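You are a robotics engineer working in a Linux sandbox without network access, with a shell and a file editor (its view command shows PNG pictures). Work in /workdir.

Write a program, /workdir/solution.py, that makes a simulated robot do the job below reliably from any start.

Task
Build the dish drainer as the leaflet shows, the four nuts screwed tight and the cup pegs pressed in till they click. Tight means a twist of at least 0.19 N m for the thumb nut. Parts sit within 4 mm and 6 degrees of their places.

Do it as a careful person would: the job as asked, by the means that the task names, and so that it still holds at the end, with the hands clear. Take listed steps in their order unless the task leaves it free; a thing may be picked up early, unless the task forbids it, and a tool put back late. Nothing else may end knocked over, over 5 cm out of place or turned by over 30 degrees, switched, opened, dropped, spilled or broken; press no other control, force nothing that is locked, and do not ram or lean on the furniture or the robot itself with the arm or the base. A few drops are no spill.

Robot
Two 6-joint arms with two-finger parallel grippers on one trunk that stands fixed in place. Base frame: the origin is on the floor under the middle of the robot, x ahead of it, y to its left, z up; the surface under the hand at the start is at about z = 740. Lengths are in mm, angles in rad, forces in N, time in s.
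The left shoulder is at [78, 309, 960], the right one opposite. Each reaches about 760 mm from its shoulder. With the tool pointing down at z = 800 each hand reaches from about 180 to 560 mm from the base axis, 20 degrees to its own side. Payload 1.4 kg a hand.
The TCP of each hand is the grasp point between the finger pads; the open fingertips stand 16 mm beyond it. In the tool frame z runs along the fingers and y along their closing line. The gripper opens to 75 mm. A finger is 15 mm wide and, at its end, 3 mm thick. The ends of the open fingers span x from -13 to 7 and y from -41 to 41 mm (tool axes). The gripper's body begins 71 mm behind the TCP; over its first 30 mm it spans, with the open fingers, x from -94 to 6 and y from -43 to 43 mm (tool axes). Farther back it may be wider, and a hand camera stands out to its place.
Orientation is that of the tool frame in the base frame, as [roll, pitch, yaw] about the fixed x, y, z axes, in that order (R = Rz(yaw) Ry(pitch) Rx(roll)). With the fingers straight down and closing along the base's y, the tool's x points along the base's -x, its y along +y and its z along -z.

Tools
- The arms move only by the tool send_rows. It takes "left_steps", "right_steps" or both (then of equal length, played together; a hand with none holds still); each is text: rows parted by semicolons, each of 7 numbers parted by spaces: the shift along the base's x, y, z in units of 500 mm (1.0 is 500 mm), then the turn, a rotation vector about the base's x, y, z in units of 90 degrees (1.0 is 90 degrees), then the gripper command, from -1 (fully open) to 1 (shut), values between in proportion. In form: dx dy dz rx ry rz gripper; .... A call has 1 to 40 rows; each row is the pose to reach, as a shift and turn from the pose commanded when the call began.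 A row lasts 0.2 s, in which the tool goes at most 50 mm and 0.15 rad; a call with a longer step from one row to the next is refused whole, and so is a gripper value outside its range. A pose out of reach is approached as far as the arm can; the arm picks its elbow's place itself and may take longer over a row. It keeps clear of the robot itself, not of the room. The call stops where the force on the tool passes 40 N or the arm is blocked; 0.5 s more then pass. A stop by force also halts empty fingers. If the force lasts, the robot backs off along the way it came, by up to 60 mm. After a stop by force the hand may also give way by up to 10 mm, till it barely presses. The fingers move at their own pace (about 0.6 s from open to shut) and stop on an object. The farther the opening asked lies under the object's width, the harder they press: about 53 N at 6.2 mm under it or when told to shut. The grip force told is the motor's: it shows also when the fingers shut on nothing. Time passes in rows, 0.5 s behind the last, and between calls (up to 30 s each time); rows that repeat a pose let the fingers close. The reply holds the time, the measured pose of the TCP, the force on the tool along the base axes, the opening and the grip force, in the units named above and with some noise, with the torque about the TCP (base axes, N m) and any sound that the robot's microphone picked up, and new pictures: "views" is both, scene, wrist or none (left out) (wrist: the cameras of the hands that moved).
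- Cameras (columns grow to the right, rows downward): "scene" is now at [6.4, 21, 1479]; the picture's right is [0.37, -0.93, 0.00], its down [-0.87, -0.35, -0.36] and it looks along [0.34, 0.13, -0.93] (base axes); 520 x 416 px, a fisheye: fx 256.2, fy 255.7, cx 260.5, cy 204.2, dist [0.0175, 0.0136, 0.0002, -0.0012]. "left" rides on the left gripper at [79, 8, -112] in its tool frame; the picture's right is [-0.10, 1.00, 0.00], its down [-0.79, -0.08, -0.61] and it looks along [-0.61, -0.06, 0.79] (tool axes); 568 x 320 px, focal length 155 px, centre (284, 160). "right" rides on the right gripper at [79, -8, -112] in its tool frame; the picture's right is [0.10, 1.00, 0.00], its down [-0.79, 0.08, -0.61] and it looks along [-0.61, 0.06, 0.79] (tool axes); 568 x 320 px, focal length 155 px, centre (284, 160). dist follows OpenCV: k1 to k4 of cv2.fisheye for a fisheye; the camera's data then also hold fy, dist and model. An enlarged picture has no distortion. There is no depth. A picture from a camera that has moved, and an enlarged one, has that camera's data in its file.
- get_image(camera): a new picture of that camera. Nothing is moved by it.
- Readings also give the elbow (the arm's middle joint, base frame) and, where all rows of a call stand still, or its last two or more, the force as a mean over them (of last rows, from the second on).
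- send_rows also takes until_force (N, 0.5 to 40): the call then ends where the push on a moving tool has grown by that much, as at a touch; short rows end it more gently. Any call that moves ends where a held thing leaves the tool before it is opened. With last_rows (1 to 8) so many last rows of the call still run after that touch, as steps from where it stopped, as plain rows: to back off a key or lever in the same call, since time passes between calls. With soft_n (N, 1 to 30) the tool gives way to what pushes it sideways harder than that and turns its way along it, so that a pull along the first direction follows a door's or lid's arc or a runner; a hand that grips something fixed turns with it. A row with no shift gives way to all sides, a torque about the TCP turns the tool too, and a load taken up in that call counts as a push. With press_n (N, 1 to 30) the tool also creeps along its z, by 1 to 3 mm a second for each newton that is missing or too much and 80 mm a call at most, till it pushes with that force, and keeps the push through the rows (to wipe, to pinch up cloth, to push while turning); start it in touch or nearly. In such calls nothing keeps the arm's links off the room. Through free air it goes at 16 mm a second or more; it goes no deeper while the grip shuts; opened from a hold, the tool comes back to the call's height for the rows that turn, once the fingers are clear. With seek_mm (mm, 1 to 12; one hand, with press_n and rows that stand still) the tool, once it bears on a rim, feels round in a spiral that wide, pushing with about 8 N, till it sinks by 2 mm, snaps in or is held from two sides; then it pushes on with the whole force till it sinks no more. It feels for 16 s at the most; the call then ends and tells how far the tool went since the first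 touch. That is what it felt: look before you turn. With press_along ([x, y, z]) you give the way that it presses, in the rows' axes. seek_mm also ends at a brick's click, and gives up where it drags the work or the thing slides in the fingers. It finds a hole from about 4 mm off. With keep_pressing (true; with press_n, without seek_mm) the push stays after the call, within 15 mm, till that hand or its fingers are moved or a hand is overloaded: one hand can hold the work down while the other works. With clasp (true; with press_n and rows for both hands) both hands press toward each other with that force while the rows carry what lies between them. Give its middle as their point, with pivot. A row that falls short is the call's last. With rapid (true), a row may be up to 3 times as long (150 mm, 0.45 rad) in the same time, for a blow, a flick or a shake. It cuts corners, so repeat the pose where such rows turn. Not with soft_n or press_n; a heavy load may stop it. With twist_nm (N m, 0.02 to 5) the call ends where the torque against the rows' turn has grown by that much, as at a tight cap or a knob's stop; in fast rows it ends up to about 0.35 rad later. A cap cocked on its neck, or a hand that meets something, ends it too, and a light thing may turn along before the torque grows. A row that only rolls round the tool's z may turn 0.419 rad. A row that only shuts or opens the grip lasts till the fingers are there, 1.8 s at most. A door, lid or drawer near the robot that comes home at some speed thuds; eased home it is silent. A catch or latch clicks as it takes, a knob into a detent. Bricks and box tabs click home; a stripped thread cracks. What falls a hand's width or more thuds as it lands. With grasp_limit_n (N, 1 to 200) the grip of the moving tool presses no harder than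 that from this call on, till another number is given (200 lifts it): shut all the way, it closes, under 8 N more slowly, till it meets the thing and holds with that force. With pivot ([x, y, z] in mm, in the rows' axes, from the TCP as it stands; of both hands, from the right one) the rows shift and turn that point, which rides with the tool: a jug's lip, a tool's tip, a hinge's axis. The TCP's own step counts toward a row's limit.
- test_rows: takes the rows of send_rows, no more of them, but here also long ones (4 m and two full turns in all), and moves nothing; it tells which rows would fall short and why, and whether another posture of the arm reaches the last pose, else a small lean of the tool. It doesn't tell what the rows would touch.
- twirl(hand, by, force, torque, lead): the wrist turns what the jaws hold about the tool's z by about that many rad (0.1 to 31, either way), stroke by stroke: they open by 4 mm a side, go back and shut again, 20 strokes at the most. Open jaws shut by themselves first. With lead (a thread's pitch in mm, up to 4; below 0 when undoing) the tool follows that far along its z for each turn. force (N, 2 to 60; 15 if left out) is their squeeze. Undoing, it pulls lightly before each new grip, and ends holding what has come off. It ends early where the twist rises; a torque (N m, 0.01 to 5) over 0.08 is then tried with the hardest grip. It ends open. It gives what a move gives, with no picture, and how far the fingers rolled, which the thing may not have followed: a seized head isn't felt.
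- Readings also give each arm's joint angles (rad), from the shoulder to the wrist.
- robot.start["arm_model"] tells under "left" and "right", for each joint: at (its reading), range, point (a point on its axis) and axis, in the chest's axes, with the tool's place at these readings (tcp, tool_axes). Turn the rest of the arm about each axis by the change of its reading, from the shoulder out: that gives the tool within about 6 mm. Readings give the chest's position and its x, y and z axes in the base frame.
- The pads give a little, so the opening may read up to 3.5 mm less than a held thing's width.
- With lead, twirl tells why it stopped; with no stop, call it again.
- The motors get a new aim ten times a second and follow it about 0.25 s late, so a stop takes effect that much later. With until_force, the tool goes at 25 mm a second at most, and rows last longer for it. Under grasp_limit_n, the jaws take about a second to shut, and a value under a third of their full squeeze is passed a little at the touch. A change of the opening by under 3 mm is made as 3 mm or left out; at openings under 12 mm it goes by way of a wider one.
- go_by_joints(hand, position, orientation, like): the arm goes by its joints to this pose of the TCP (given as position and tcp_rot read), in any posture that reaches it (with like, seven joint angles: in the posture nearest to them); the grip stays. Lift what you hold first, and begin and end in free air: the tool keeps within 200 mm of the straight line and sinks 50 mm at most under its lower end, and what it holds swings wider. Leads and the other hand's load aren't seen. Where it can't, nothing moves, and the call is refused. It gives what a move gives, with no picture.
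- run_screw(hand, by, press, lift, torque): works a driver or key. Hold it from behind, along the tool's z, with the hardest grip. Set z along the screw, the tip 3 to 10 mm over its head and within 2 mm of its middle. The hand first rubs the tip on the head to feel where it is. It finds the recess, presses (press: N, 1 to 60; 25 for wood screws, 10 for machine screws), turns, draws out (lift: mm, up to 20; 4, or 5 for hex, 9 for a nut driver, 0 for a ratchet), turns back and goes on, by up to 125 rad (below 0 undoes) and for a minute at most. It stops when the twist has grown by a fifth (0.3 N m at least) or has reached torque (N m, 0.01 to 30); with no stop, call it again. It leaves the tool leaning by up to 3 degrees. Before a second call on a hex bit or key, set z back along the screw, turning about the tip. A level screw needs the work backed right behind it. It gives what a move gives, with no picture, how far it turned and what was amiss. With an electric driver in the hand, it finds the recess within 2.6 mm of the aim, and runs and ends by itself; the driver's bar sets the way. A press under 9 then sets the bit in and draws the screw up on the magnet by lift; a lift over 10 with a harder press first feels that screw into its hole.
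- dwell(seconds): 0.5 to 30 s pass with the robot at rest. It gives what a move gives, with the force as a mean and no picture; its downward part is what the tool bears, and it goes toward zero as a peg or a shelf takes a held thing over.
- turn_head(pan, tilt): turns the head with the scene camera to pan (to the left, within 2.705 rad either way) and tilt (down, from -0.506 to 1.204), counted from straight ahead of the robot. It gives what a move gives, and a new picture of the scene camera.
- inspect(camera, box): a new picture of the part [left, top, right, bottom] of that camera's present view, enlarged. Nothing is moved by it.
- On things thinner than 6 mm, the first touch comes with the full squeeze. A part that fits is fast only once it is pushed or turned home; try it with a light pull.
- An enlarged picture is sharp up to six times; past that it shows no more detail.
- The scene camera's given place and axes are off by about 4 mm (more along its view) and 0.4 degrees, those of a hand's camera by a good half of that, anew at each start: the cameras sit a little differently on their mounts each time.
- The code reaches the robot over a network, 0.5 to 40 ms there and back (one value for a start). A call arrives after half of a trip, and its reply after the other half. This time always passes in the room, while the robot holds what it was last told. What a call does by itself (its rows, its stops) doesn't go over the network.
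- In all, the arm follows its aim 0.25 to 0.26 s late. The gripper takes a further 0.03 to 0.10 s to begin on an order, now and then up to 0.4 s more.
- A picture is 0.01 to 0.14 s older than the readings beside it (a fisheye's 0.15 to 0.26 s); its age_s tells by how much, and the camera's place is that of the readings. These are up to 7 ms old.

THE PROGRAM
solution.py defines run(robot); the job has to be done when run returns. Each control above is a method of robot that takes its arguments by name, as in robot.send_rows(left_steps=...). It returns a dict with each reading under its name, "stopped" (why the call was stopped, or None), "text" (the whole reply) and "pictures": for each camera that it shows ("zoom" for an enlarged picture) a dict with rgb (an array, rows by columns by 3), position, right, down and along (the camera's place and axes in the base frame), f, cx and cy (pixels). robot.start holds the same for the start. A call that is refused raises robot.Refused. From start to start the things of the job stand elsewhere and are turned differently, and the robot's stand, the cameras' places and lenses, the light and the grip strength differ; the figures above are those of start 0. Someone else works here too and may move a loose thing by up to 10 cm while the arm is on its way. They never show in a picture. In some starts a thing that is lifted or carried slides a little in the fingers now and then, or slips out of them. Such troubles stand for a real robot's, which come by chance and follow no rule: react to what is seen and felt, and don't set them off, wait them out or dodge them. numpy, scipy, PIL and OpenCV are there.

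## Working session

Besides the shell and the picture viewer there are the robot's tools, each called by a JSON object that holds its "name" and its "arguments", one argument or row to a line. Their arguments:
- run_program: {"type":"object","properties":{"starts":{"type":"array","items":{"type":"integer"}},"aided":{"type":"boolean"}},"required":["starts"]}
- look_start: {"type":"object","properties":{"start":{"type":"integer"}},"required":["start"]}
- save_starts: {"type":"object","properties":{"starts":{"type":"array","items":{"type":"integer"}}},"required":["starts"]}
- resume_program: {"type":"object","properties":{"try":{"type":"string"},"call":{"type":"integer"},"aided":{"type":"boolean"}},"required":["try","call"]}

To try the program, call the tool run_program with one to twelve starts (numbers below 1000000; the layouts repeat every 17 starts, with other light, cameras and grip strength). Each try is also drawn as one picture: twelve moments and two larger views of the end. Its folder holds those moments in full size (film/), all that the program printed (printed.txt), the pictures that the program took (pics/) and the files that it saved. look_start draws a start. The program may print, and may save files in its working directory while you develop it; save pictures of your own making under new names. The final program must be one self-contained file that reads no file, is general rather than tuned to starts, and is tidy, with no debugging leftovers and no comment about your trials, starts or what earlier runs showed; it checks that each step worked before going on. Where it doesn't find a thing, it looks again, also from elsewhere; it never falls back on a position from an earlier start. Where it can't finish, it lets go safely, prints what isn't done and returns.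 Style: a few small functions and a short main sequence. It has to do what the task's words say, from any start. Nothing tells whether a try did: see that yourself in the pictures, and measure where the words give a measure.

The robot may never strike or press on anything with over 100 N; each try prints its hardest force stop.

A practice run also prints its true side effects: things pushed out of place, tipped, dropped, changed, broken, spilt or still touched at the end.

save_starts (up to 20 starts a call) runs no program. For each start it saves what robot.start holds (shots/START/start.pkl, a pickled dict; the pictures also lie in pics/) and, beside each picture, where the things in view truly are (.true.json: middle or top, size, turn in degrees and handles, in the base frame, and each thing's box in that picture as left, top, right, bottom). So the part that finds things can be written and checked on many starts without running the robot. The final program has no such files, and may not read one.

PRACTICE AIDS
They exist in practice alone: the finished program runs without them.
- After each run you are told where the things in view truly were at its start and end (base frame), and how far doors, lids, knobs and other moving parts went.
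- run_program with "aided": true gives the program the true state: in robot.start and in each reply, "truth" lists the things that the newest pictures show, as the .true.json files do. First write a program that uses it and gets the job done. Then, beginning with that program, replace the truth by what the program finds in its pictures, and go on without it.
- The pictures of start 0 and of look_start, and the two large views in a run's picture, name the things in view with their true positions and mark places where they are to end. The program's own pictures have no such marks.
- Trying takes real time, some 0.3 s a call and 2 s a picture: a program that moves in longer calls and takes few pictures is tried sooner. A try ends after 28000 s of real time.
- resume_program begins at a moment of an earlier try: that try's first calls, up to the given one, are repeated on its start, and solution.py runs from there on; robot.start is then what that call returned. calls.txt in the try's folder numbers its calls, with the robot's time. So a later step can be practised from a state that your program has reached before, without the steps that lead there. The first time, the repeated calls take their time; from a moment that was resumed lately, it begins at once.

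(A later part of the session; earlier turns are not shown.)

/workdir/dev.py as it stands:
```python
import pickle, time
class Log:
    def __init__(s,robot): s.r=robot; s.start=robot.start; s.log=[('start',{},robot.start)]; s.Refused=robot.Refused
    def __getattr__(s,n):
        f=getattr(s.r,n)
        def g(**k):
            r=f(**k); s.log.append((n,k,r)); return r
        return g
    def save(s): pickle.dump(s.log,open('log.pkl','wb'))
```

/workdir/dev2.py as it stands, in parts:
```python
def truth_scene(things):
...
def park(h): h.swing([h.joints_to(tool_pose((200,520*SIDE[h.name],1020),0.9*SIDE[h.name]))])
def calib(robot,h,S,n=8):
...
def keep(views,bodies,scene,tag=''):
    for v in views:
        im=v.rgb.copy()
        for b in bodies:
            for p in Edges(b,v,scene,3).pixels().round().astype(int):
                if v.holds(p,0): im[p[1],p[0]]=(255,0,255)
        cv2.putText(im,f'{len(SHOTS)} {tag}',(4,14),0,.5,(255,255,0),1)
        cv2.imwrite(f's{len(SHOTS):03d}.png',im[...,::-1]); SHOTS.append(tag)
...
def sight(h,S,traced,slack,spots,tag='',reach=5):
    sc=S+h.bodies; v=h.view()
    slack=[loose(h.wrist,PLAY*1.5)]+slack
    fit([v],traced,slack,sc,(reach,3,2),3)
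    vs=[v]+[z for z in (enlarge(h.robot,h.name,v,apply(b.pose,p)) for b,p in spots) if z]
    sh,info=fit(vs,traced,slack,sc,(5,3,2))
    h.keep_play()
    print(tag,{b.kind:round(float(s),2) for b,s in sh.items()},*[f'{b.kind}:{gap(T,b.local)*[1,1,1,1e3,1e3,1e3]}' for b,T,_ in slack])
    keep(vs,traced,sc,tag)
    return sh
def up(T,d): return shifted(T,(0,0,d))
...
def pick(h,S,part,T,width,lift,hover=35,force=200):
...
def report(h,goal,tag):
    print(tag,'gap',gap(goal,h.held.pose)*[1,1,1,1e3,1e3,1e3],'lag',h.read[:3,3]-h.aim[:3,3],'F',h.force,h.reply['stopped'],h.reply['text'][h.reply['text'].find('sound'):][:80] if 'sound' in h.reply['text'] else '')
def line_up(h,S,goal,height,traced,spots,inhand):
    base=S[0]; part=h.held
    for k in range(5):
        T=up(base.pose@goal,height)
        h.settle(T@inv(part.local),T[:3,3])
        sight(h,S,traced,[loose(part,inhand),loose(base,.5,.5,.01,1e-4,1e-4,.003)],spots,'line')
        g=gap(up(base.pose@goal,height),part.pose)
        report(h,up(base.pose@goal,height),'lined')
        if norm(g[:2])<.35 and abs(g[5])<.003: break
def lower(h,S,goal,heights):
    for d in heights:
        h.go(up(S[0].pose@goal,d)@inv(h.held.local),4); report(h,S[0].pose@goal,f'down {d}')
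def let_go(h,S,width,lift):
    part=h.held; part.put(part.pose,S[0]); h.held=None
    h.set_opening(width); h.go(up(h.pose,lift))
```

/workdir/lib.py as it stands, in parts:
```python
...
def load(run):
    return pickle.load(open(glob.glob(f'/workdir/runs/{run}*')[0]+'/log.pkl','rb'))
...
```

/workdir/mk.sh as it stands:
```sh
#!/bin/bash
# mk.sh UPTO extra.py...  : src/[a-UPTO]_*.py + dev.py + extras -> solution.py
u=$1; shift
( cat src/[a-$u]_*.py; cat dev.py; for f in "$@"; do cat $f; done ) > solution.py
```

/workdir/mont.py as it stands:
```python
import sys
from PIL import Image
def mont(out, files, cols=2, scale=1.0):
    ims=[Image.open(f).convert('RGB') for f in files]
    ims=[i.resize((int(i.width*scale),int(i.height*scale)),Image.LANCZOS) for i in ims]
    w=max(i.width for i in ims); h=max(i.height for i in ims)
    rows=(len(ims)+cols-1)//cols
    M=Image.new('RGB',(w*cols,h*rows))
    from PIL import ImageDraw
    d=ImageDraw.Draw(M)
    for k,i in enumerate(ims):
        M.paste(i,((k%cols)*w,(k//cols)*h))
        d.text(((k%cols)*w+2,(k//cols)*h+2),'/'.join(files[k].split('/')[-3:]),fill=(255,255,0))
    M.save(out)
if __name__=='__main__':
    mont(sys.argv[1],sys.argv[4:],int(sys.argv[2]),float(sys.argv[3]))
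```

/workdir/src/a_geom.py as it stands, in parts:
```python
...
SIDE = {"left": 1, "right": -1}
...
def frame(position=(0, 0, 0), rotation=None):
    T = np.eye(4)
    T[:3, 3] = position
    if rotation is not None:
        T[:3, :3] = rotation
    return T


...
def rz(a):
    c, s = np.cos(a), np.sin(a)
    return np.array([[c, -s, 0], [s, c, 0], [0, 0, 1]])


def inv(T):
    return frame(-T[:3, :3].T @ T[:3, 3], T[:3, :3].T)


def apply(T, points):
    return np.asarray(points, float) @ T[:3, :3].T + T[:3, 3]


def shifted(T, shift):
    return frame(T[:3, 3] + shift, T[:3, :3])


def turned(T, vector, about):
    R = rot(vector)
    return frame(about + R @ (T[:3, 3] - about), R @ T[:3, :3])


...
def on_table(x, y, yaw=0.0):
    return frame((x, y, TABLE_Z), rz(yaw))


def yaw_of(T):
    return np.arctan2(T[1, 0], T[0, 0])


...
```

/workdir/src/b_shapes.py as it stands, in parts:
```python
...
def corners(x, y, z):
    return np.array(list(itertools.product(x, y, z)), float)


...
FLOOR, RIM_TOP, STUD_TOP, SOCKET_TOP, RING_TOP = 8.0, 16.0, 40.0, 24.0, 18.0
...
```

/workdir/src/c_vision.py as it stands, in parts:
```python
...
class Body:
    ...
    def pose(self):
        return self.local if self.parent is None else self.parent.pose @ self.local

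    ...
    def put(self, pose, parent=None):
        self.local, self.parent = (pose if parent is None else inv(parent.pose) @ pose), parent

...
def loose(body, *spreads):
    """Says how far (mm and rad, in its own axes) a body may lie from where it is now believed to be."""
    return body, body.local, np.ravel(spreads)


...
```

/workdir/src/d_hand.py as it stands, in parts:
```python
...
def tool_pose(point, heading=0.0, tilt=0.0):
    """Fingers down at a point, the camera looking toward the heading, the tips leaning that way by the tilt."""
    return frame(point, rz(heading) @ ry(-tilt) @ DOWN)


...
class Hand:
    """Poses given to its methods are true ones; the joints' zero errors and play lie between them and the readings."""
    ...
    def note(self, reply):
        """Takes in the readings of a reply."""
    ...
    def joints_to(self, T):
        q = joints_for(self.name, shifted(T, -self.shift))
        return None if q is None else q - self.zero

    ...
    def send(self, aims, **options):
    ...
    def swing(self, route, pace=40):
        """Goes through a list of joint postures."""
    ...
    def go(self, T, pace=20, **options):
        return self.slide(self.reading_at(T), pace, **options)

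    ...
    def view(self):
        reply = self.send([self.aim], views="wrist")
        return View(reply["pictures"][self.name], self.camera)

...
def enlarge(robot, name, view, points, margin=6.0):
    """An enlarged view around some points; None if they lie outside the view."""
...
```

```bash
cd /workdir && sed -i 's/^np.set_printoptions.*/def _p(): np.set_printoptions(precision=1,suppress=True,linewidth=200)/; s/def __init__(s,robot): /def __init__(s,robot): _p(); /' dev.py && python - <<'E'
import re
t=open('/workdir/runs/012_start9/printed.txt').read()
t=re.sub(r'-?\d+\.\d+(e-?\d+)?',lambda m:'%.1f'%float(m.group()) if len(m.group())>6 else m.group(),t)
t=re.sub(r'[ ]+',' ',t).replace('\n ',' ')
print(t[:t.index('t: ')][:6000])
E
ls runs/012_start9 | head -50 | tr '\n' ' '
```

```text
camera [ 1.1 1.2 -2.0 0.4 0.6 1.5] [np.float64(0.9), np.float64(1.0)]
left share 0.88 [-2.5 8.2 -4.3] [ 5.4 70.8 39.8]
left share 0.99 [ 3.1 -1.9 1.0] [-4.5 -0.6 -0.8]
left share 0.77 [4.2 3.9 0.6] [ 21.5 18.7 -10.3]
left share 0.83 [-5.6 6.5 -6.7] [11.6 -7.4 -0.5]
left share 0.98 [-0.6 -0.7 -0.1] [11.7 -2.6 -1.0]
left share 0.89 [ 1.2 0.3 -1.1] [ 2.8 -1.5 4.5]
zero [-16.6 18.6 -0.1 43.9 -18.1 24.9] [6.4 3.5 0.0]
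pre rail {'rail': 0.84} wrist:[ -0.5 -0.7 -2.5 10.9 -15.1 -2.0] rail:[-1.9e+00 2.6e+00 -0.0 -0.0 0.1 4.4e+00]
pre rail {'rail': 0.72} wrist:[-0.2 0.0 -0.4 0.1 -3.0e+00 0.1] rail:[-0.7 -0.0 -0.0 0.0 0.0 0.9]
grip 23.4 52.5 [-0.2 -0.5 -0.1] [-0.2 -0.0 0.3 0.0 -0.0 0.0]
line {'rail': 0.99, 'base': 1.0} wrist:[ 0.1 2.0 -2.5 -3.3 1.8 -3.0] rail:[-0.1 0.0 -1.3e+00 0.2 -9.5e+00 -2.3e+00] base:[ 0.0 -0.2 -0.0 0.0 0.0 -0.5]
lined gap [ -0.6 2.7 1.7 2.1 -12.9 3.6] lag [-0.0 0.1 0.4] F [0.1 0.5 1.9] None 
line {'rail': 1.0, 'base': 1.0} wrist:[-0.4 -0.2 0.3 1.1 -1.9 1.2] rail:[ 0.1 -0.0 -0.1 0.2 -1.6 -0.8] base:[-0.0 0.0 0.0 0.0 -0.0 0.2]
lined gap [ 0.1 -0.7 -1.0 -3.5 -9.1 0.0] lag [-0.6 0.2 -1.3 ] F [-1.1 0.2 -2.3] None 
line {'rail': 1.0, 'base': 1.0} wrist:[ 0.7 0.4 -0.3 -1.7 0.0 -0.5 ] rail:[-0.0 0.0 0.0 -0.1 -0.9 0.3] base:[ 0.1 -0.0 -0.0 0.0 0.0 -0.3]
lined gap [-0.7 0.4 0.5 1.4 1.1 -0.5] lag [-0.3 -0.2 0.4] F [ 0.4 -1.3 -1.2] None 
line {'rail': 1.0, 'base': 0.96} wrist:[-0.1 -0.1 0.2 2.0 0.6 0.2] rail:[-0.0 -0.0 0.0 0.0 -0.3 -0.1] base:[-0.0 0.0 0.0 0.0 -0.0 0.1]
lined gap [-0.5 -1.0 -1.0 -1.6 0.5 -0.7] lag [-0.8 -0.9 -0.8 ] F [ 3.4 -1.9 -1.7] None 
line {'rail': 1.0, 'base': 1.0} wrist:[ 0.1 0.1 0.1 0.3 -2.2 -0.3] rail:[ 0.0 -0.0 -0.0 -0.0 0.0 -0.1] base:[ 0.0 -0.0 0.0 0.0 0.0 -0.1]
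lined gap [ 0.4 0.6 1.0 1.0 -2.7 0.6] lag [-0.1 -0.7 -0.0] F [-3.1 2.6 -0.4] None 
down 31 gap [ 0.4 -0.5 31.8 -1.9 -2.6 1.6] lag [-0.5 -0.3 0.8] F [ 0.5 -1.9 1. ] None 
down 28 gap [ 0.4 0.0 2.9e+01 -1.9e+00 -2.6e+00 1.6e+00] lag [ 0.0 -0.3 1.4] F [-3.1 2.5 0.1] None 
down 24 gap [ 0.2 -0.3 25.2 -1.9 -2.6 1.6] lag [-0.3 -0.1 1.2] F [-3.5 0.3 -0.3] None 
down 15 gap [ 0.3 -0.3 20.0 -1.9 -2.6 1.6] lag [-0.4 -0.2 5.0] F [ 3.4 -3.3 7.6] None 
down 5 gap [-0.5 -0.9 17.7 -1.8 0.5 2.5] lag [-1.0 0.7 12.7] F [-3.4 1. 19.1] None 
down 0 gap [-1.5 -0.9 16.8 1.4 6.6 4.1] lag [-1.2 1.5 16.8] F [-2.9 -1.1 26.2] None 
down -3 gap [-2.3 -1.9 15.4 -1.5 9.7 4.1] lag [-2.1 2.4 18.3] F [-3.1 1. 27.8] None 
down {'rail': 1.0, 'base': 0.99} wrist:[-0.9 1.8 -2.9 3.5 -3.4 2.5] rail:[ 0.1 0.0 0.0 -0.2 0.4 -0.6] base:[-0.1 -0.2 -0.0 0.0 -0.0 0.1]
end gap [-0.4 -0.4 18.2 -4.3 6.7 0.9] lag [-2.1 2.4 18.3] F [-3. 0.5 26.5] None 
pre rail {'rail': 0.78} wrist:[-0.0 -0.8 -3.1e+00 1.3e+01 -9.8e+00 -2.1e+00] rail:[-0.1 3.0e+00 -0.0 -0.0 0.1 7.6e+00]
pre rail {'rail': 0.91} wrist:[-0.8 -0.0 -0.7 -0.2 -6.6e+00 -0.2] rail:[-3.3e+00 0.0 -0.0 -0.0 -0.0 -3.0e+00]
grip 23.7 53.1 [ 1. -0.8 0. ] [ 0.5 0.5 0.4 0.0 0.0 -0.0]
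line {'rail': 1.0, 'base': 0.55} wrist:[ 0.2 0.5 -0.4 -3.2 4.1 5.8] rail:[-0.5 0.4 -0.6 -2.3 -2.5 1.0] base:[ 0.0 -0.1 -0.0 0.0 0.0 0.2]
lined gap [-1.5 1.7 -0.4 -3.2 1.9 -8.7] lag [-0.6 -0.6 0.6] F [ 1.6 -1.1 -0.1] None 
line {'rail': 1.0, 'base': 0.53} wrist:[ 0.2 0.1 0.1 -1.5 1.8 2.4] rail:[-0.1 0.0 0.1 -0.2 -2.3 1.1] base:[ 0.0 -0.0 0.0 -0.0 0.0 0.1]
lined gap [-0.6 0.5 0.3 3.2 -4.0 -2.9] lag [-0.5 -0.2 -0.5] F [ 3.2 -2.2 -1.7] None 
line {'rail': 1.0, 'base': 0.54} wrist:[-0.1 0.1 -0.3 0.8 -1.1 1.5] rail:[-0.0 0.0 0.0 -0.1 -1.4 0.4] base:[-0.0 -0.0 -0.0 0.0 0.0 0.0]
lined gap [ 0.7 0.2 0.4 0.6 -4.0 0.9] lag [-0.0 -0.9 0.7] F [-0.4 -1.2 0. ] None 
line {'rail': 1.0, 'base': 0.55} wrist:[-0.1 0.3 -0.2 1.8 0.6 -0.2] rail:[ 0.0 0.0 0.0 -0.0 -0.5 0.1] base:[-0.0 -0.0 -0.0 0.0 -0.0 -0.1]
lined gap [-0.3 -0.3 -0.3 -2.1 0.1 1.2] lag [-0.5 0.2 -0.6] F [ 0.9 -0.9 -0.7] None 
line {'rail': 1.0, 'base': 0.56} wrist:[ 0.0 0.1 0.1 0.7 0.7 -0.6] rail:[-0.0 -0.0 -0.0 -0.0 0.0 0.1 ] base:[ 0.0 -0.0 0.0 0.0 -0.0 -0.0]
lined gap [-0.7 -0.4 -0.5 -2.9 0.8 1.9 ] lag [ 0.1 -0.4 0.2] F [-1. 1.2 -0.8] None 
down 31 gap [ 0.6 0.4 32.9 -2.9 -1.2 2.0] lag [ 0.4 -0.6 1.9] F [-2.5 3.1 2.5] None 
down 28 gap [ 1.2 -0.1 32.0 -4.8 0.9 1.9] lag [-0.1 -1.1 4.0] F [ 0.8 -0.1 7.7] None 
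down 24 gap [-0.2 0.0 27.3 -4.8 2.8 1.8] lag [0.1 0.2 3.3] F [-2.2 3.1 5.2] None 
down 15 gap [-0.5 -0.7 25.5 -1.7 3.9 2.7] lag [-0.8 0.5 10.5] F [ 0.9 -1.9 19.2] None 
down 5 gap [-4.2 -2.2 21.5 -4.4 20.2 6.1] lag [-2.2 4.1 16.3] F [-1.5 -0.2 29. ] None 
down 0 gap [-4.6 -2.4 16.4 -2.4 22.2 6.0] lag [-2.4 4.4 16.2] F [-1.1 -1.7 29.5] None 
down -3 gap [-5.5 -3.0 13.9 -4.3 25.2 5.9] lag [-2.9 5.4 16.6] F [-1.2 -2. 30.5] None 
down {'rail': 0.8, 'base': 0.71} wrist:[-0.3 -0.2 -0.2 5.1 -9.3 4.8] rail:[-0.4 0.0 -0.3 -0.0 -9.5 -0.3] base:[-0.0 0.0 -0.0 0.0 0.0 0.3]
end gap [-3.9 -3.8 13.2 -9.6 6.4 0.7] lag [-2.8 5.4 16.4] F [-1.6 -1.3 30.6] None 

calls.txt film film.png log.pkl pics printed.txt s000.png s001.png s002.png s003.png s004.png s005.png s006.png s007.png s008.png s009.png s010.png s011.png s012.png s013.png s014.png s015.png s016.png s017.png s018.png s019.png s020.png s021.png s022.png s023.png s024.png s025.png s026.png s027.png s028.png s029.png solution.py 
```

```bash
cd /workdir && python mont.py v/m.png 3 1 runs/012_start9/s00{1,4,5}.png runs/012_start9/s01{2,3,4}.png runs/012_start9/s0{27,28,29}.png; ls runs/012_start9/film
```

```text
00_0s.png
01_16s.png
02_42s.png
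03_58s.png
04_68s.png
05_79s.png
06_95s.png
07_107s.png
08_124s.png
09_139s.png
10_164s.png
11_181s.png
```

View /workdir/v/m.png

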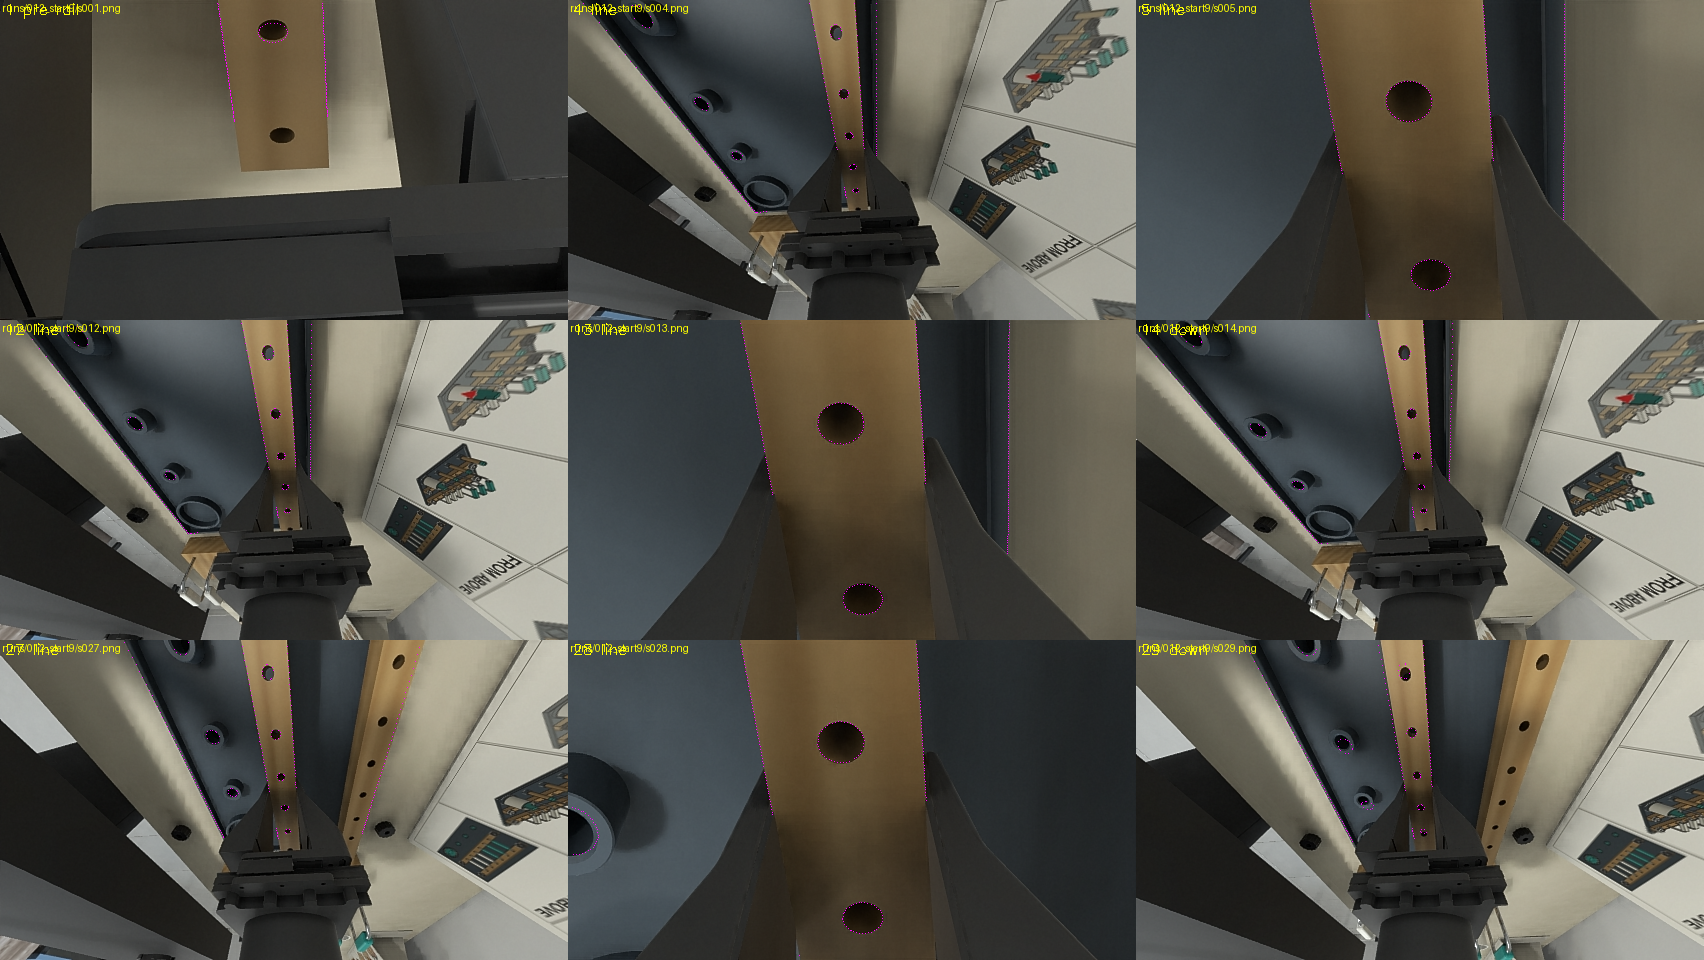

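```bash
cd /workdir && cat runs/012_start9/calls.txt | awk 'NR>60 && NR<112' | cut -c1-100 | tr '\n' ';' | cut -c1-2500
```

```text
61 90.3 s send_rows;62 91.0 s send_rows;63 91.7 s send_rows;64 91.8 s inspect;65 92.8 s send_rows;66 93.5 s send_rows;67 94.2 s send_rows;68 95.0 s send_rows;69 95.0 s inspect;70 96.1 s send_rows;71 96.8 s send_rows;72 97.5 s send_rows;73 98.2 s send_rows;74 99.1 s send_rows;75 99.8 s send_rows;76 99.9 s inspect;77 100.9 s send_rows;78 101.6 s send_rows;79 102.3 s send_rows;80 103.1 s send_rows;81 103.8 s send_rows;82 104.5 s send_rows;83 104.6 s inspect;84 106.0 s send_rows;85 107.1 s send_rows;86 108.3 s send_rows;87 109.8 s send_rows;88 111.5 s send_rows;89 112.9 s send_rows;90 114.0 s send_rows;91 114.7 s send_rows;92 115.9 s send_rows;93 118.5 s send_rows;94 123.6 s send_rows;95 124.7 s send_rows;96 126.5 s send_rows;97 127.2 s send_rows;98 127.2 s inspect;99 129.0 s send_rows;100 129.7 s send_rows;101 130.5 s send_rows;102 131.2 s send_rows;103 131.9 s send_rows;104 132.7 s send_rows;105 132.7 s inspect;106 134.1 s send_rows;107 134.8 s send_rows;108 136.0 s send_rows;109 137.1 s send_rows;110 139.4 s send_rows;111 144.6 s send_rows;
```

View /workdir/runs/012_start9/film.png

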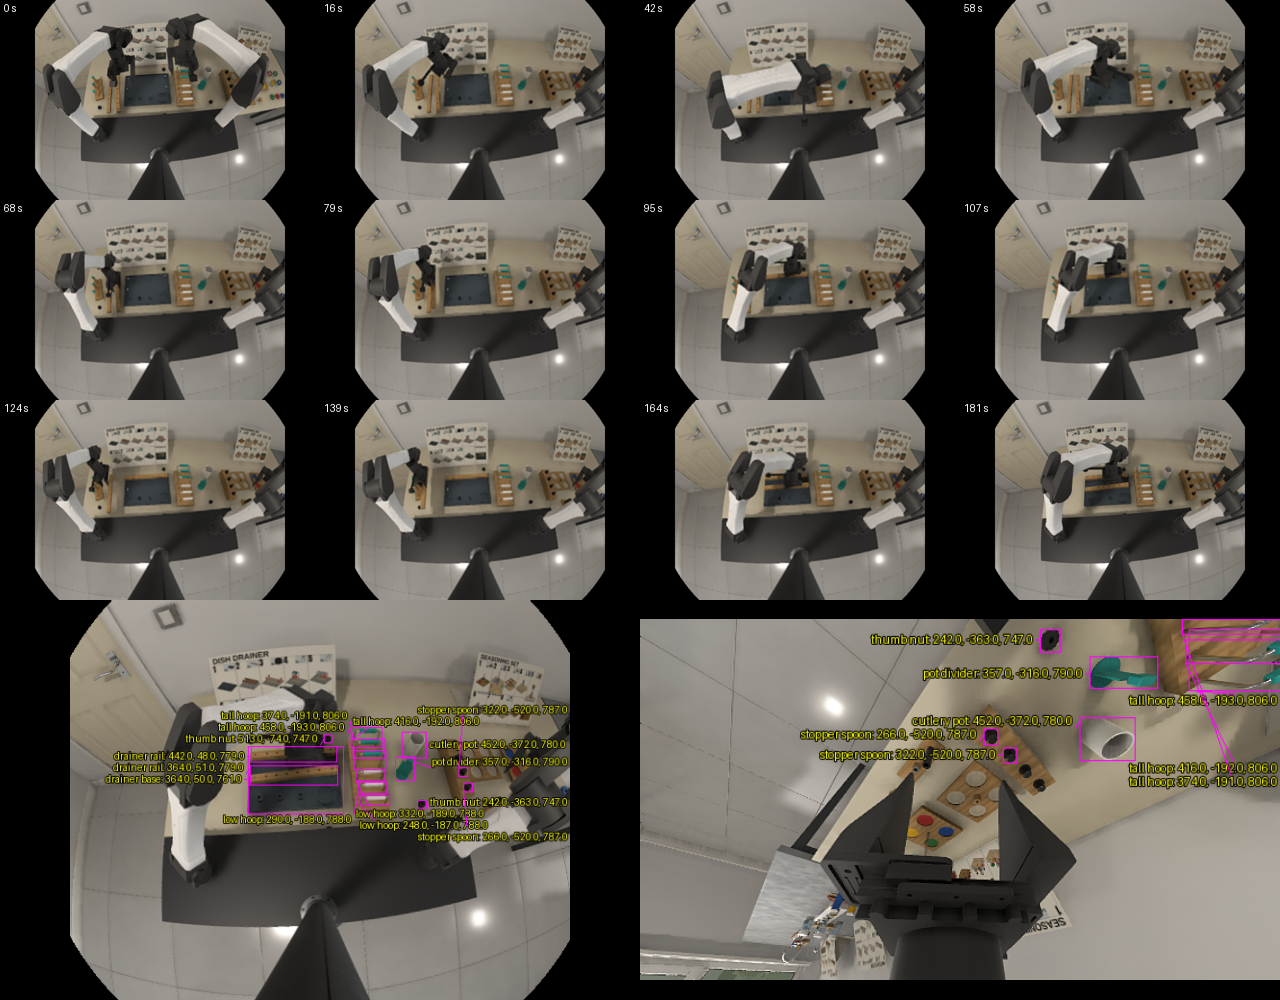

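```bash
cd /workdir && cat > exp8.py <<'E'
def run(robot):
    import os; print(os.getcwd(), os.path.exists('/workdir/lib.py'))
    robot=Log(robot)
    robot.start['pictures']={n:robot.get_image(camera=n)['pictures'][n] for n in SIDE}
    L=Hand(robot,'left'); L.zero=np.array([-16.6,18.6,-0.1,43.9,-18.1,24.9])/1e3; L.shift=np.array([6.4,3.5,0]); L.note(L.reply)
    B=on_table(364,50,np.radians(-91)); h=L
    for T,pts in ((tool_pose((410,190,830),-np.pi/2,.3),[(-125,78),(-125,-2)]),(tool_pose((330,250,775),-1.0,.8),[(-125,78),(-125,-2)]),(tool_pose((450,110,820),-np.pi/2,-.1),[(-125,78),(-85,78)])):
        h.swing([h.joints_to(up(T,60)),h.joints_to(T)]); v=h.view()
        for p in pts:
            z=enlarge(robot,'left',v,apply(B,[(*p,10),(*p,50)])); keep([z or v],[],[])
        keep([v],[],[])
        h.swing([h.joints_to(up(T,60))])
E
./mk.sh d dev2.py exp8.py
```

```text
(no output)
```

{"name": "resume_program", "arguments": {
  "try": "012_start9",
  "call": 153,
  "aided": true
}}

```text
start 9: the program crashed; ended at 181 s after 0 calls; force stops 0; side effects: none; picture: runs/013_start9/film.png
truly, at the start (base frame, mm): drainer base middle [364.0, 50.0, 761.0], turned -91.0 degrees; drainer rail middle [362.0, 249.0, 750.0], turned 5.0 degrees; drainer rail middle [362.0, 307.0, 750.0], turned 0.0 degrees; tall hoop middle [458.0, -193.0, 806.0], turned -2.0 degrees; tall hoop middle [416.0, -192.0, 806.0], turned -2.0 degrees; tall hoop middle [374.0, -191.0, 806.0], turned -2.0 degrees; low hoop middle [332.0, -189.0, 788.0], turned -2.0 degrees; low hoop middle [290.0, -188.0, 788.0], turned -2.0 degrees; low hoop middle [248.0, -187.0, 788.0], turned -2.0 degrees; cutlery pot middle [452.0, -372.0, 780.0], turned -141.0 degrees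; pot divider middle [357.0, -316.0, 790.0], turned 48.0 degrees; thumb nut middle [260.0, 376.0, 747.0], turned -23.0 degrees; thumb nut middle [513.0, -74.0, 747.0], turned 123.0 degrees; thumb nut middle [181.0, -50.0, 747.0], turned 13.0 degrees; thumb nut middle [242.0, -363.0, 747.0], turned 21.0 degrees; cup peg middle [340.0, 385.0, 795.0], turned -77.0 degrees
truly, at the end (base frame, mm): drainer base middle [364.0, 50.0, 761.0], turned -91.0 degrees; drainer rail middle [442.0, 48.0, 779.0], turned -91.0 degrees; drainer rail middle [364.0, 51.0, 779.0], turned -90.0 degrees; tall hoop middle [458.0, -193.0, 806.0], turned -2.0 degrees; tall hoop middle [416.0, -192.0, 806.0], turned -2.0 degrees; tall hoop middle [374.0, -191.0, 806.0], turned -2.0 degrees; low hoop middle [332.0, -189.0, 788.0], turned -2.0 degrees; low hoop middle [290.0, -188.0, 788.0], turned -2.0 degrees; low hoop middle [248.0, -187.0, 788.0], turned -2.0 degrees; cutlery pot middle [452.0, -372.0, 780.0], turned -141.0 degrees; pot divider middle [357.0, -316.0, 790.0], turned 48.0 degrees; thumb nut middle [260.0, 376.0, 747.0], turned -23.0 degrees; thumb nut middle [513.0, -74.0, 747.0], turned 123.0 degrees; thumb nut middle [181.0, -50.0, 747.0], turned 13.0 degrees; thumb nut middle [242.0, -363.0, 747.0], turned 21.0 degrees; cup peg middle [340.0, 385.0, 795.0], turned -77.0 degrees
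/workdir/runs/013_start9 True
Traceback (most recent call last):
  File "solution.py", line 779, in run
    robot=Log(robot)
  File "solution.py", line 681, in __init__
    def __init__(s,robot): _p(); s.r=robot; s.start=robot.start; s.log=[('start',{},robot.start)]; s.Refused=robot.Refused
                           ^^
NameError: name '_p' is not defined. Did you mean: 'np'?
```

```bash
cd /workdir && sed -i 's/ _p(); / /' dev.py && echo 'np.set_printoptions(precision=1,suppress=True,linewidth=200)' >> dev.py && sed -i 's/import os; print.*/pass/' exp8.py && ./mk.sh d dev2.py exp8.py
```

```text
(no output)
```

{"name": "resume_program", "arguments": {
  "try": "012_start9",
  "call": 153,
  "aided": true
}}

```text
start 9: the program ran to its end; ended at 199 s after 20 calls; force stops 0; side effects: none; picture: runs/014_start9/film.png
truly, at the start (base frame, mm): drainer base middle [364.0, 50.0, 761.0], turned -91.0 degrees; drainer rail middle [362.0, 249.0, 750.0], turned 5.0 degrees; drainer rail middle [362.0, 307.0, 750.0], turned 0.0 degrees; tall hoop middle [458.0, -193.0, 806.0], turned -2.0 degrees; tall hoop middle [416.0, -192.0, 806.0], turned -2.0 degrees; tall hoop middle [374.0, -191.0, 806.0], turned -2.0 degrees; low hoop middle [332.0, -189.0, 788.0], turned -2.0 degrees; low hoop middle [290.0, -188.0, 788.0], turned -2.0 degrees; low hoop middle [248.0, -187.0, 788.0], turned -2.0 degrees; cutlery pot middle [452.0, -372.0, 780.0], turned -141.0 degrees; pot divider middle [357.0, -316.0, 790.0], turned 48.0 degrees; thumb nut middle [260.0, 376.0, 747.0], turned -23.0 degrees; thumb nut middle [513.0, -74.0, 747.0], turned 123.0 degrees; thumb nut middle [181.0, -50.0, 747.0], turned 13.0 degrees; thumb nut middle [242.0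, -363.0, 747.0], turned 21.0 degrees; cup peg middle [340.0, 385.0, 795.0], turned -77.0 degrees
truly, at the end (base frame, mm): drainer base middle [364.0, 50.0, 761.0], turned -91.0 degrees; drainer rail middle [442.0, 48.0, 779.0], turned -91.0 degrees; drainer rail middle [364.0, 51.0, 779.0], turned -90.0 degrees; tall hoop middle [458.0, -193.0, 806.0], turned -2.0 degrees; tall hoop middle [416.0, -192.0, 806.0], turned -2.0 degrees; tall hoop middle [374.0, -191.0, 806.0], turned -2.0 degrees; low hoop middle [332.0, -189.0, 788.0], turned -2.0 degrees; low hoop middle [290.0, -188.0, 788.0], turned -2.0 degrees; low hoop middle [248.0, -187.0, 788.0], turned -2.0 degrees; cutlery pot middle [452.0, -372.0, 780.0], turned -141.0 degrees; pot divider middle [357.0, -316.0, 790.0], turned 48.0 degrees; thumb nut middle [513.0, -74.0, 747.0], turned 123.0 degrees; thumb nut middle [181.0, -50.0, 747.0], turned 13.0 degrees; thumb nut middle [242.0, -363.0, 747.0], turned 21.0 degrees; drainer leaflet middle [660.0, 99.0, 873.0], turned -91.0 degrees; stopper spoon middle [266.0, -520.0, 787.0], turned -90.0 degrees
```

```bash
cd /workdir && python mont.py v/m.png 3 1 runs/014_start9/s0*.png
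```

```text
(no output)
```

View /workdir/v/m.png

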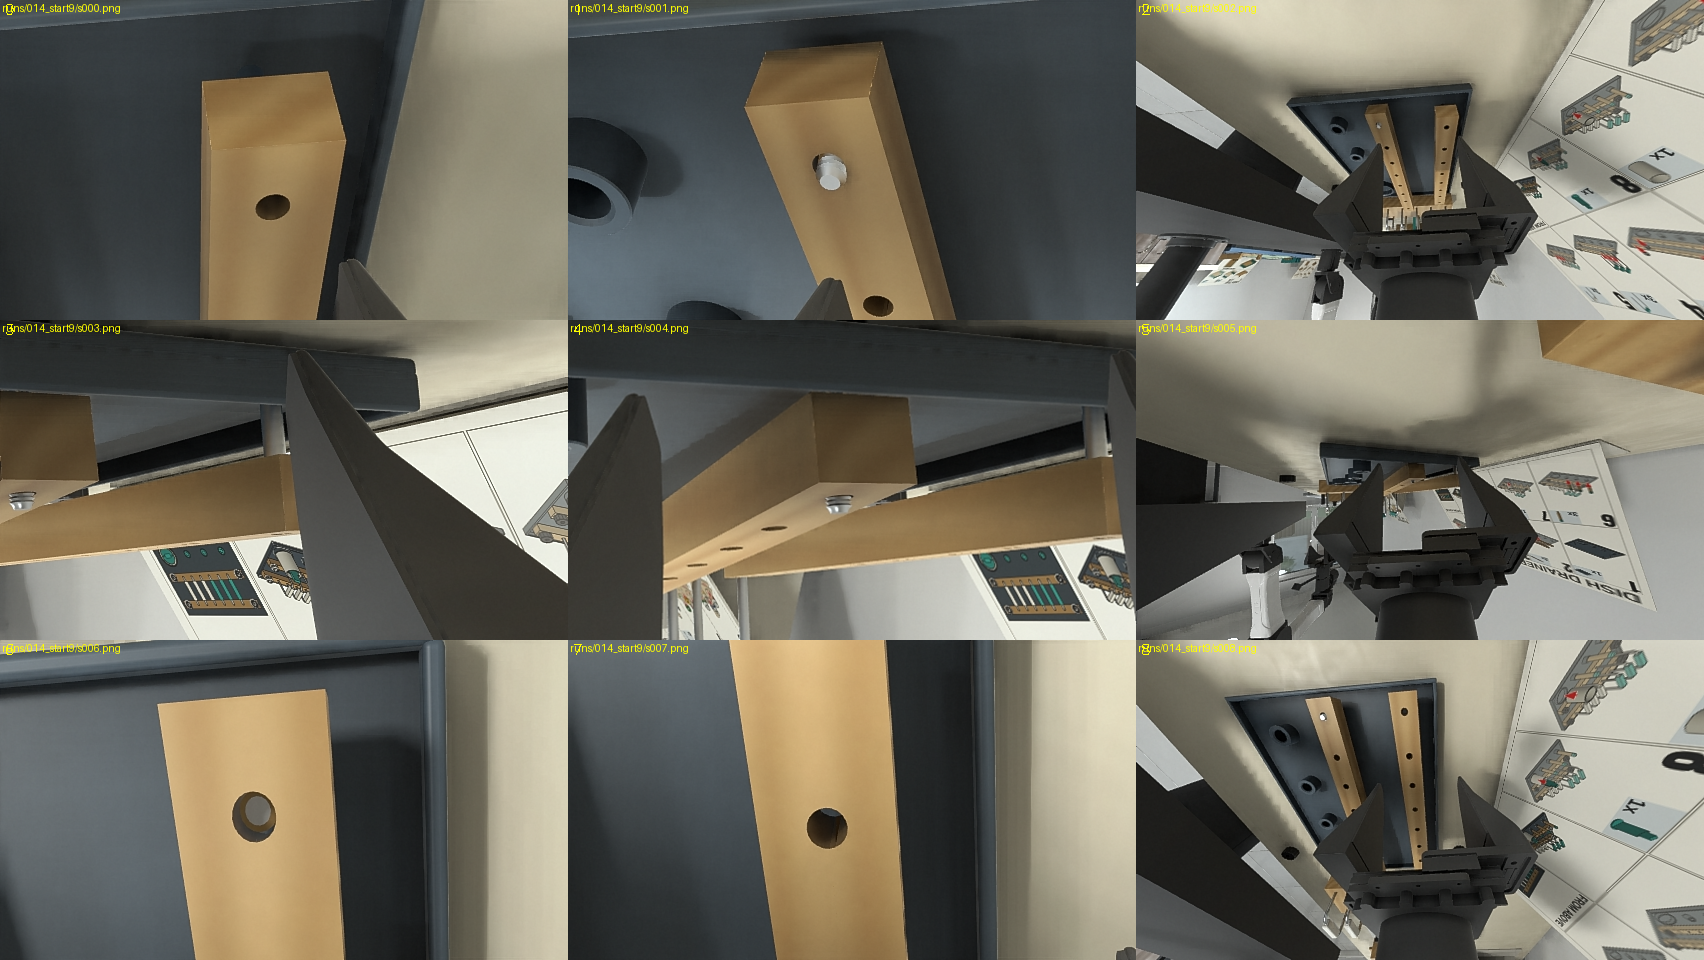

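```bash
cd /workdir
cat >> dev2.py <<'E'
def checkpoint(robot,S,H,name):
    for h in H: h.robot=None
    pickle.dump((S,H),open(name+'.pkl','wb')); print('CHECKPOINT',name,len(robot.log)-1)
    for h in H: h.robot=robot
def restore(robot,run,name):
    import glob
    S,H=pickle.load(open(glob.glob(f'/workdir/runs/{run}*/{name}.pkl')[0],'rb'))
    for h in H: h.robot=robot
    return S,H
import sys
for _c in (Body,Solid,Hand): setattr(sys.modules['__main__'],_c.__name__,_c); _c.__module__='__main__'
def wiggle_down(h,S,goal,start,amp,yaw,press=2.0,rounds=12,rows=10,done=2):
    part=h.held; G=S[0].pose@goal; k0=0; log=[]
    base_aim=h.aim.copy(); z0=h.aim[2,3]; zr0=h.read[2,3]; height=(part.pose[2,3]-G[2,3])
    c=part.pose[:3,3]-h.pose[:3,3]
    z=z0
    for r in range(rounds):
        now=part.pose[2,3]-G[2,3]
        target=h.read[2,3]-press
        aims=[]
        for k in range(rows):
            t=k0+k; 
            a=t*2*np.pi/5.0; d=t*0.27
            s=amp*np.sin(a)*np.array([np.cos(d),np.sin(d),0])
            T=turned(base_aim,(0,0,yaw*np.sin(t*2*np.pi/3.7)),base_aim[:3,3]+c)
            aims.append(shifted(T,s+(0,0,z+(target-z)*min(1,(k+1)/5)-z0)))
        z=target; k0+=rows
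        h.send(aims+[shifted(base_aim,(0,0,z-z0))])
        log.append(part.pose[2,3]-G[2,3])
        if log[-1]<done: break
    print('wiggle',amp,yaw,press,np.array(log),h.force)
    return log[-1]<done
E
cat > exp7.py <<'E'
def run(robot):
    robot=Log(robot)
    S=truth_scene(robot.start['truth']); base=S[0]
    H=[Hand(robot,n) for n in SIDE]; L,R=H
    try:
        for h in H: park(h)
        calib(robot,R,S,6); park(R)
        calib(robot,L,S,6)
        rail=[b for b in S if b.kind=='rail'][0]; h=L
        pick(h,S,rail,tool_pose(rail.place+(0,0,20),yaw_of(rail.pose),0.0),45,90)
        goal=frame((0,78,FLOOR))
        h.swing([h.joints_to(up(base.pose@goal,70)@inv(rail.local))])
        checkpoint(robot,S,H,'rail')
        for amp,yaw,press in ((2,.01,2),(4,.02,2),(7,.03,2),(4,.02,3.5),(7,.03,3.5)):
            line_up(h,S,goal,36,[rail,base],[],(1,.3,1,.005,.02,.005))
            lower(h,S,goal,[22])
            if wiggle_down(h,S,goal,22,amp,yaw,press,rounds=6,done=15):
                lower(h,S,goal,[8,0])
            h.go(up(base.pose@goal,45)@inv(rail.local),6)
    finally: robot.save()
E
sed -i "s/        report(h,up(base.pose@goal,height),'lined')/        pass/; s/        if norm(g\[:2\])<.35 and abs(g\[5\])<.003: break/        if norm(g[:2])<.5 and abs(g[5])<.003: break\n    report(h,up(base.pose@goal,height),f'lined {k}')/; s/^    print(tag,{b.kind/    if tag!='line' or min(sh.values())<.8: print(tag,{b.kind/" dev2.py; ./mk.sh d dev2.py exp7.py
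```

```text
(no output)
```

{"name": "run_program", "arguments": {
  "starts": [9],
  "aided": true
}}

```text
start 9: the program ran to its end; ended at 283 s after 188 calls; force stops 0; side effects: drainer rail is still touched; picture: runs/015_start9/film.png
truly, at the start (base frame, mm): drainer base middle [364.0, 50.0, 761.0], turned -91.0 degrees; drainer rail middle [362.0, 249.0, 750.0], turned 5.0 degrees; drainer rail middle [362.0, 307.0, 750.0], turned 0.0 degrees; tall hoop middle [458.0, -193.0, 806.0], turned -2.0 degrees; tall hoop middle [416.0, -192.0, 806.0], turned -2.0 degrees; tall hoop middle [374.0, -191.0, 806.0], turned -2.0 degrees; low hoop middle [332.0, -189.0, 788.0], turned -2.0 degrees; low hoop middle [290.0, -188.0, 788.0], turned -2.0 degrees; low hoop middle [248.0, -187.0, 788.0], turned -2.0 degrees; cutlery pot middle [452.0, -372.0, 780.0], turned -141.0 degrees; pot divider middle [357.0, -316.0, 790.0], turned 48.0 degrees; thumb nut middle [260.0, 376.0, 747.0], turned -23.0 degrees; thumb nut middle [513.0, -74.0, 747.0], turned 123.0 degrees; thumb nut middle [181.0, -50.0, 747.0], turned 13.0 degrees; thumb nut middle [242.0, -363.0, 747.0], turned 21.0 degrees; cup peg middle [340.0, 385.0, 795.0], turned -77.0 degrees
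truly, at the end (base frame, mm): drainer base middle [364.0, 50.0, 761.0], turned -91.0 degrees; drainer rail middle [443.0, 47.0, 801.0], turned -91.0 degrees; drainer rail middle [362.0, 307.0, 750.0], turned 0.0 degrees; tall hoop middle [458.0, -193.0, 806.0], turned -2.0 degrees; tall hoop middle [416.0, -192.0, 806.0], turned -2.0 degrees; tall hoop middle [374.0, -191.0, 806.0], turned -2.0 degrees; low hoop middle [332.0, -189.0, 788.0], turned -2.0 degrees; low hoop middle [290.0, -188.0, 788.0], turned -2.0 degrees; low hoop middle [248.0, -187.0, 788.0], turned -2.0 degrees; cutlery pot middle [452.0, -372.0, 780.0], turned -141.0 degrees; pot divider middle [357.0, -316.0, 790.0], turned 48.0 degrees; thumb nut middle [513.0, -74.0, 747.0], turned 123.0 degrees; thumb nut middle [181.0, -50.0, 747.0], turned 13.0 degrees; thumb nut middle [242.0, -363.0, 747.0], turned 21.0 degrees; cup peg middle [340.0, 385.0, 795.0], turned -77.0 degrees; cup peg middle [394.0, 398.0, 795.0], turned -77.0 degrees
10.4 -6.9 -0.1]
left share 0.99 [-0.5 -0.5 -0.3] [ 9.7 -2.5  0.1]
left share 0.88 [ 0.9  0.6 -0.7] [ 1.7 -0.8  3.6]
zero [-16.7  19.7  -1.5  44.9 -17.4  24.2] [6.1 3.2 0. ]
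pre rail {'rail': 0.81} wrist:[ -0.6  -0.6  -2.5  10.4 -13.7  -1.9] rail:[-2.4  2.5 -0.  -0.   0.1  3.5]
pre rail {'rail': 0.81} wrist:[-0.2  0.  -0.9 -0.1 -2.2  0. ] rail:[-0.7 -0.1 -0.   0.   0.  -1. ]
grip 23.4 53.4 [-0.3  0.2  3.5] [ 0.1 -0.2 -0.3 -0.  -0.  -0. ]
CHECKPOINT rail 89
lined 4 gap [ 1.3  1.5  2.3  5.4 -4.6  3.4] lag [-0.2 -0.9  0.2] F [-2.1  2.5 -1.7] None 
down 22 gap [ 0.4 -0.1 23.   2.4 -3.6  3.4] lag [-0.2 -0.3  1. ] F [-0.2 -0.8  0.9] None 
wiggle 2 0.01 2 [19.4 17.9 14.6] [ 6.8 -5.9 -3.3]
down 8 gap [ 0.4 -0.3  8.9 -0.7 -0.7 -1.7] lag [-0.3 -0.4  0.9] F [-0.1  0.2  1.4] None 
down 0 gap [-0.1 -0.7  1.6 -0.6  1.3 -1.8] lag [-0.7  0.1  1.6] F [-0.5  0.4  2.1] None 
lined 0 gap [-0.   0.3 -0.5  0.3  2.1 -2.4] lag [ 0.9  0.3 -0.5] F [-1.5  2.6 -1.4] None 
down 22 gap [ 1.  -0.5 21.4 -1.7  3.2 -4.4] lag [-0.5 -1.1 -0.6] F [-2.9  2.7 -0.6] None 
wiggle 4 0.02 2 [18.5 16.5 13.3] [ 4.  -4.7 -2.1]
down 8 gap [ 0.7 -0.6  8.6  0.3  2.2 -4.4] lag [-0.7 -0.7  0.6] F [-3.6  3.2 -1.5] None 
down 0 gap [ 0.1 -0.5  1.   0.4  3.2 -2.4] lag [-0.5 -0.2  1. ] F [-3.2  1.6  1.4] None 
lined 4 gap [0.3 0.9 0.6 1.9 1.5 1.5] lag [ 0.1 -0.7 -0.3] F [-2.6  2.3 -0.7] None 
down 22 gap [ 0.7 -0.1 23.4  1.9 -0.5  0.6] lag [-0.2 -0.7  1.5] F [ 0.6 -0.5  0.9] None 
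wiggle 7 0.03 2 [21.8 19.7 17.8 15.7 12.6] [-1.9  1.2 -0.6]
down 8 gap [-0.1 -0.3  8.3  1.9  2.4 -1.5] lag [-0.4  0.1  0.3] F [-6.1  5.   0.6] None 
down 0 gap [-0.  -0.1  1.3  1.9  1.4 -1.5] lag [-0.2 -0.   1.4] F [ 3.  -2.3 -0.4] None 
lined 0 gap [-0.3 -0.2 -0.5  1.4  5.3 -1.8] lag [-0.1  0.3 -0.1] F [-3.5  3.   0.1] None 
down 22 gap [-0.4  0.6 23.5  1.3  5.3 -1.8] lag [0.6 0.3 1.5] F [-1.1  0.3  0.5] None 
wiggle 4 0.02 3.5 [18.6 15.8 10.8] [ 2.3 -2.1 -0.5]
down 8 gap [-0.6 -0.1  8.4  1.2  1.2 -1.6] lag [-0.1  0.6  0.4] F [ 1.9 -1.5  0. ] None 
down 0 gap [-1.2 -0.1  1.1  1.3  3.3 -0.7] lag [-0.1  1.2  1.1] F [ 1.9 -3.2  0.6] None 
lined 0 gap [-0.3 -0.4 -0.  -0.7  1.  -0.1] lag [-0.2  0.6  0.6] F [-1.6  1.4 -0.4] None 
down 22 gap [-0.3 -0.1 22.8 -0.7  1.  -0.1] lag [-0.1  0.2  0.8] F [-2.3  2.7  0.8] None 
wiggle 7 0.03 3.5 [17.7 14.9] [-5.2  3.4 -0.3]
down 8 gap [-0.3 -0.3  8.4  2.2 -2.1  0. ] lag [-0.4  0.3  0.5] F [ 3.4 -2.8 -1.6] None 
down 0 gap [ 0.2 -0.7  1.7  0.3 -1.  -0. ] lag [-0.8 -0.2  1.6] F [-0.5 -1.1  1.3] None
```

```bash
cd /workdir && cat >> dev2.py <<'E'
def short(r): 
    return ' | '.join(l for l in r['text'].split('\n') if not l.startswith(('left_','right_','chest','head pan','t:','left joints','right joints')))
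def do_rail(h,S,y):
    base=S[0]; rail=h.held; goal=frame((0,y,FLOOR))
    line_up(h,S,goal,36,[rail,base],[],(1,.3,1,.005,.02,.005))
    lower(h,S,goal,[22])
    if wiggle_down(h,S,goal,22,3,.015,2.5,rounds=8,done=15): lower(h,S,goal,[0,-3])
    let_go(h,S,36,100); rail.put(base.pose@goal,base)
E
cat > exp9.py <<'E'
def run(robot):
    robot=Log(robot); S,H=restore(robot,'015','rail'); base=S[0]; L,R=H; h=L
    try:
        do_rail(h,S,78)
        rail=[b for b in S if b.kind=='rail'][1]
        pick(h,S,rail,tool_pose(rail.place+(0,0,20),yaw_of(rail.pose),0.0),45,90)
        h.swing([h.joints_to(up(base.pose@frame((0,-2,FLOOR)),70)@inv(rail.local))])
        do_rail(h,S,-2)
        park(L); h=R
        nut=[b for b in S if b.kind=='nut'][1]
        h.swing([h.joints_to(tool_pose((400,-100,1000),.5))])
        pick(h,S,nut,tool_pose(nut.place+(0,0,18),0.5,0.0),45,90)
        goal=frame((125,78,FLOOR+20))
        G=base.pose@goal; goal=goal@frame((0,0,0),rz(yaw_of(nut.pose)-yaw_of(G)))
        h.swing([h.joints_to(up(base.pose@goal,50)@inv(nut.local))])
        rails=[b for b in S if b.kind=='rail']
        line_up(h,S,goal,16,[nut,base]+rails,[(nut,corners((-25,25),(-25,25),(-16,12)))],(1,.3,1,.005,.02,.0001))
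        checkpoint(robot,S,H,'nut')
        wiggle_down(h,S,goal,16,2,0,2.5,rounds=6)
        sight(h,S,[nut,base]+rails,[loose(nut,1,.3,1,.005,.02,.0001)],[(nut,corners((-25,25),(-25,25),(-16,12)))],'on'); report(h,base.pose@goal,'on')
        for k in range(3):
            r=h.note(robot.twirl(hand=h.name,by=31,force=15,torque=0.3,lead=1.0)); print(r['t'],short(r),h.pose[:3,3]-(base.pose@goal)[:3,3],h.force,h.opening)
            h.aim=h.read; h.grip=1-2*h.opening/75
            v=h.view(); keep([enlarge(robot,h.name,v,apply(base.pose@goal,corners((-25,25),(-25,25),(0,25))))],[],[])
            print([t for t in r['truth'] if 'nut' in t['name']][:1] if k==0 else '')
    finally: robot.save()
E
./mk.sh d dev2.py exp9.py
```

```text
(no output)
```

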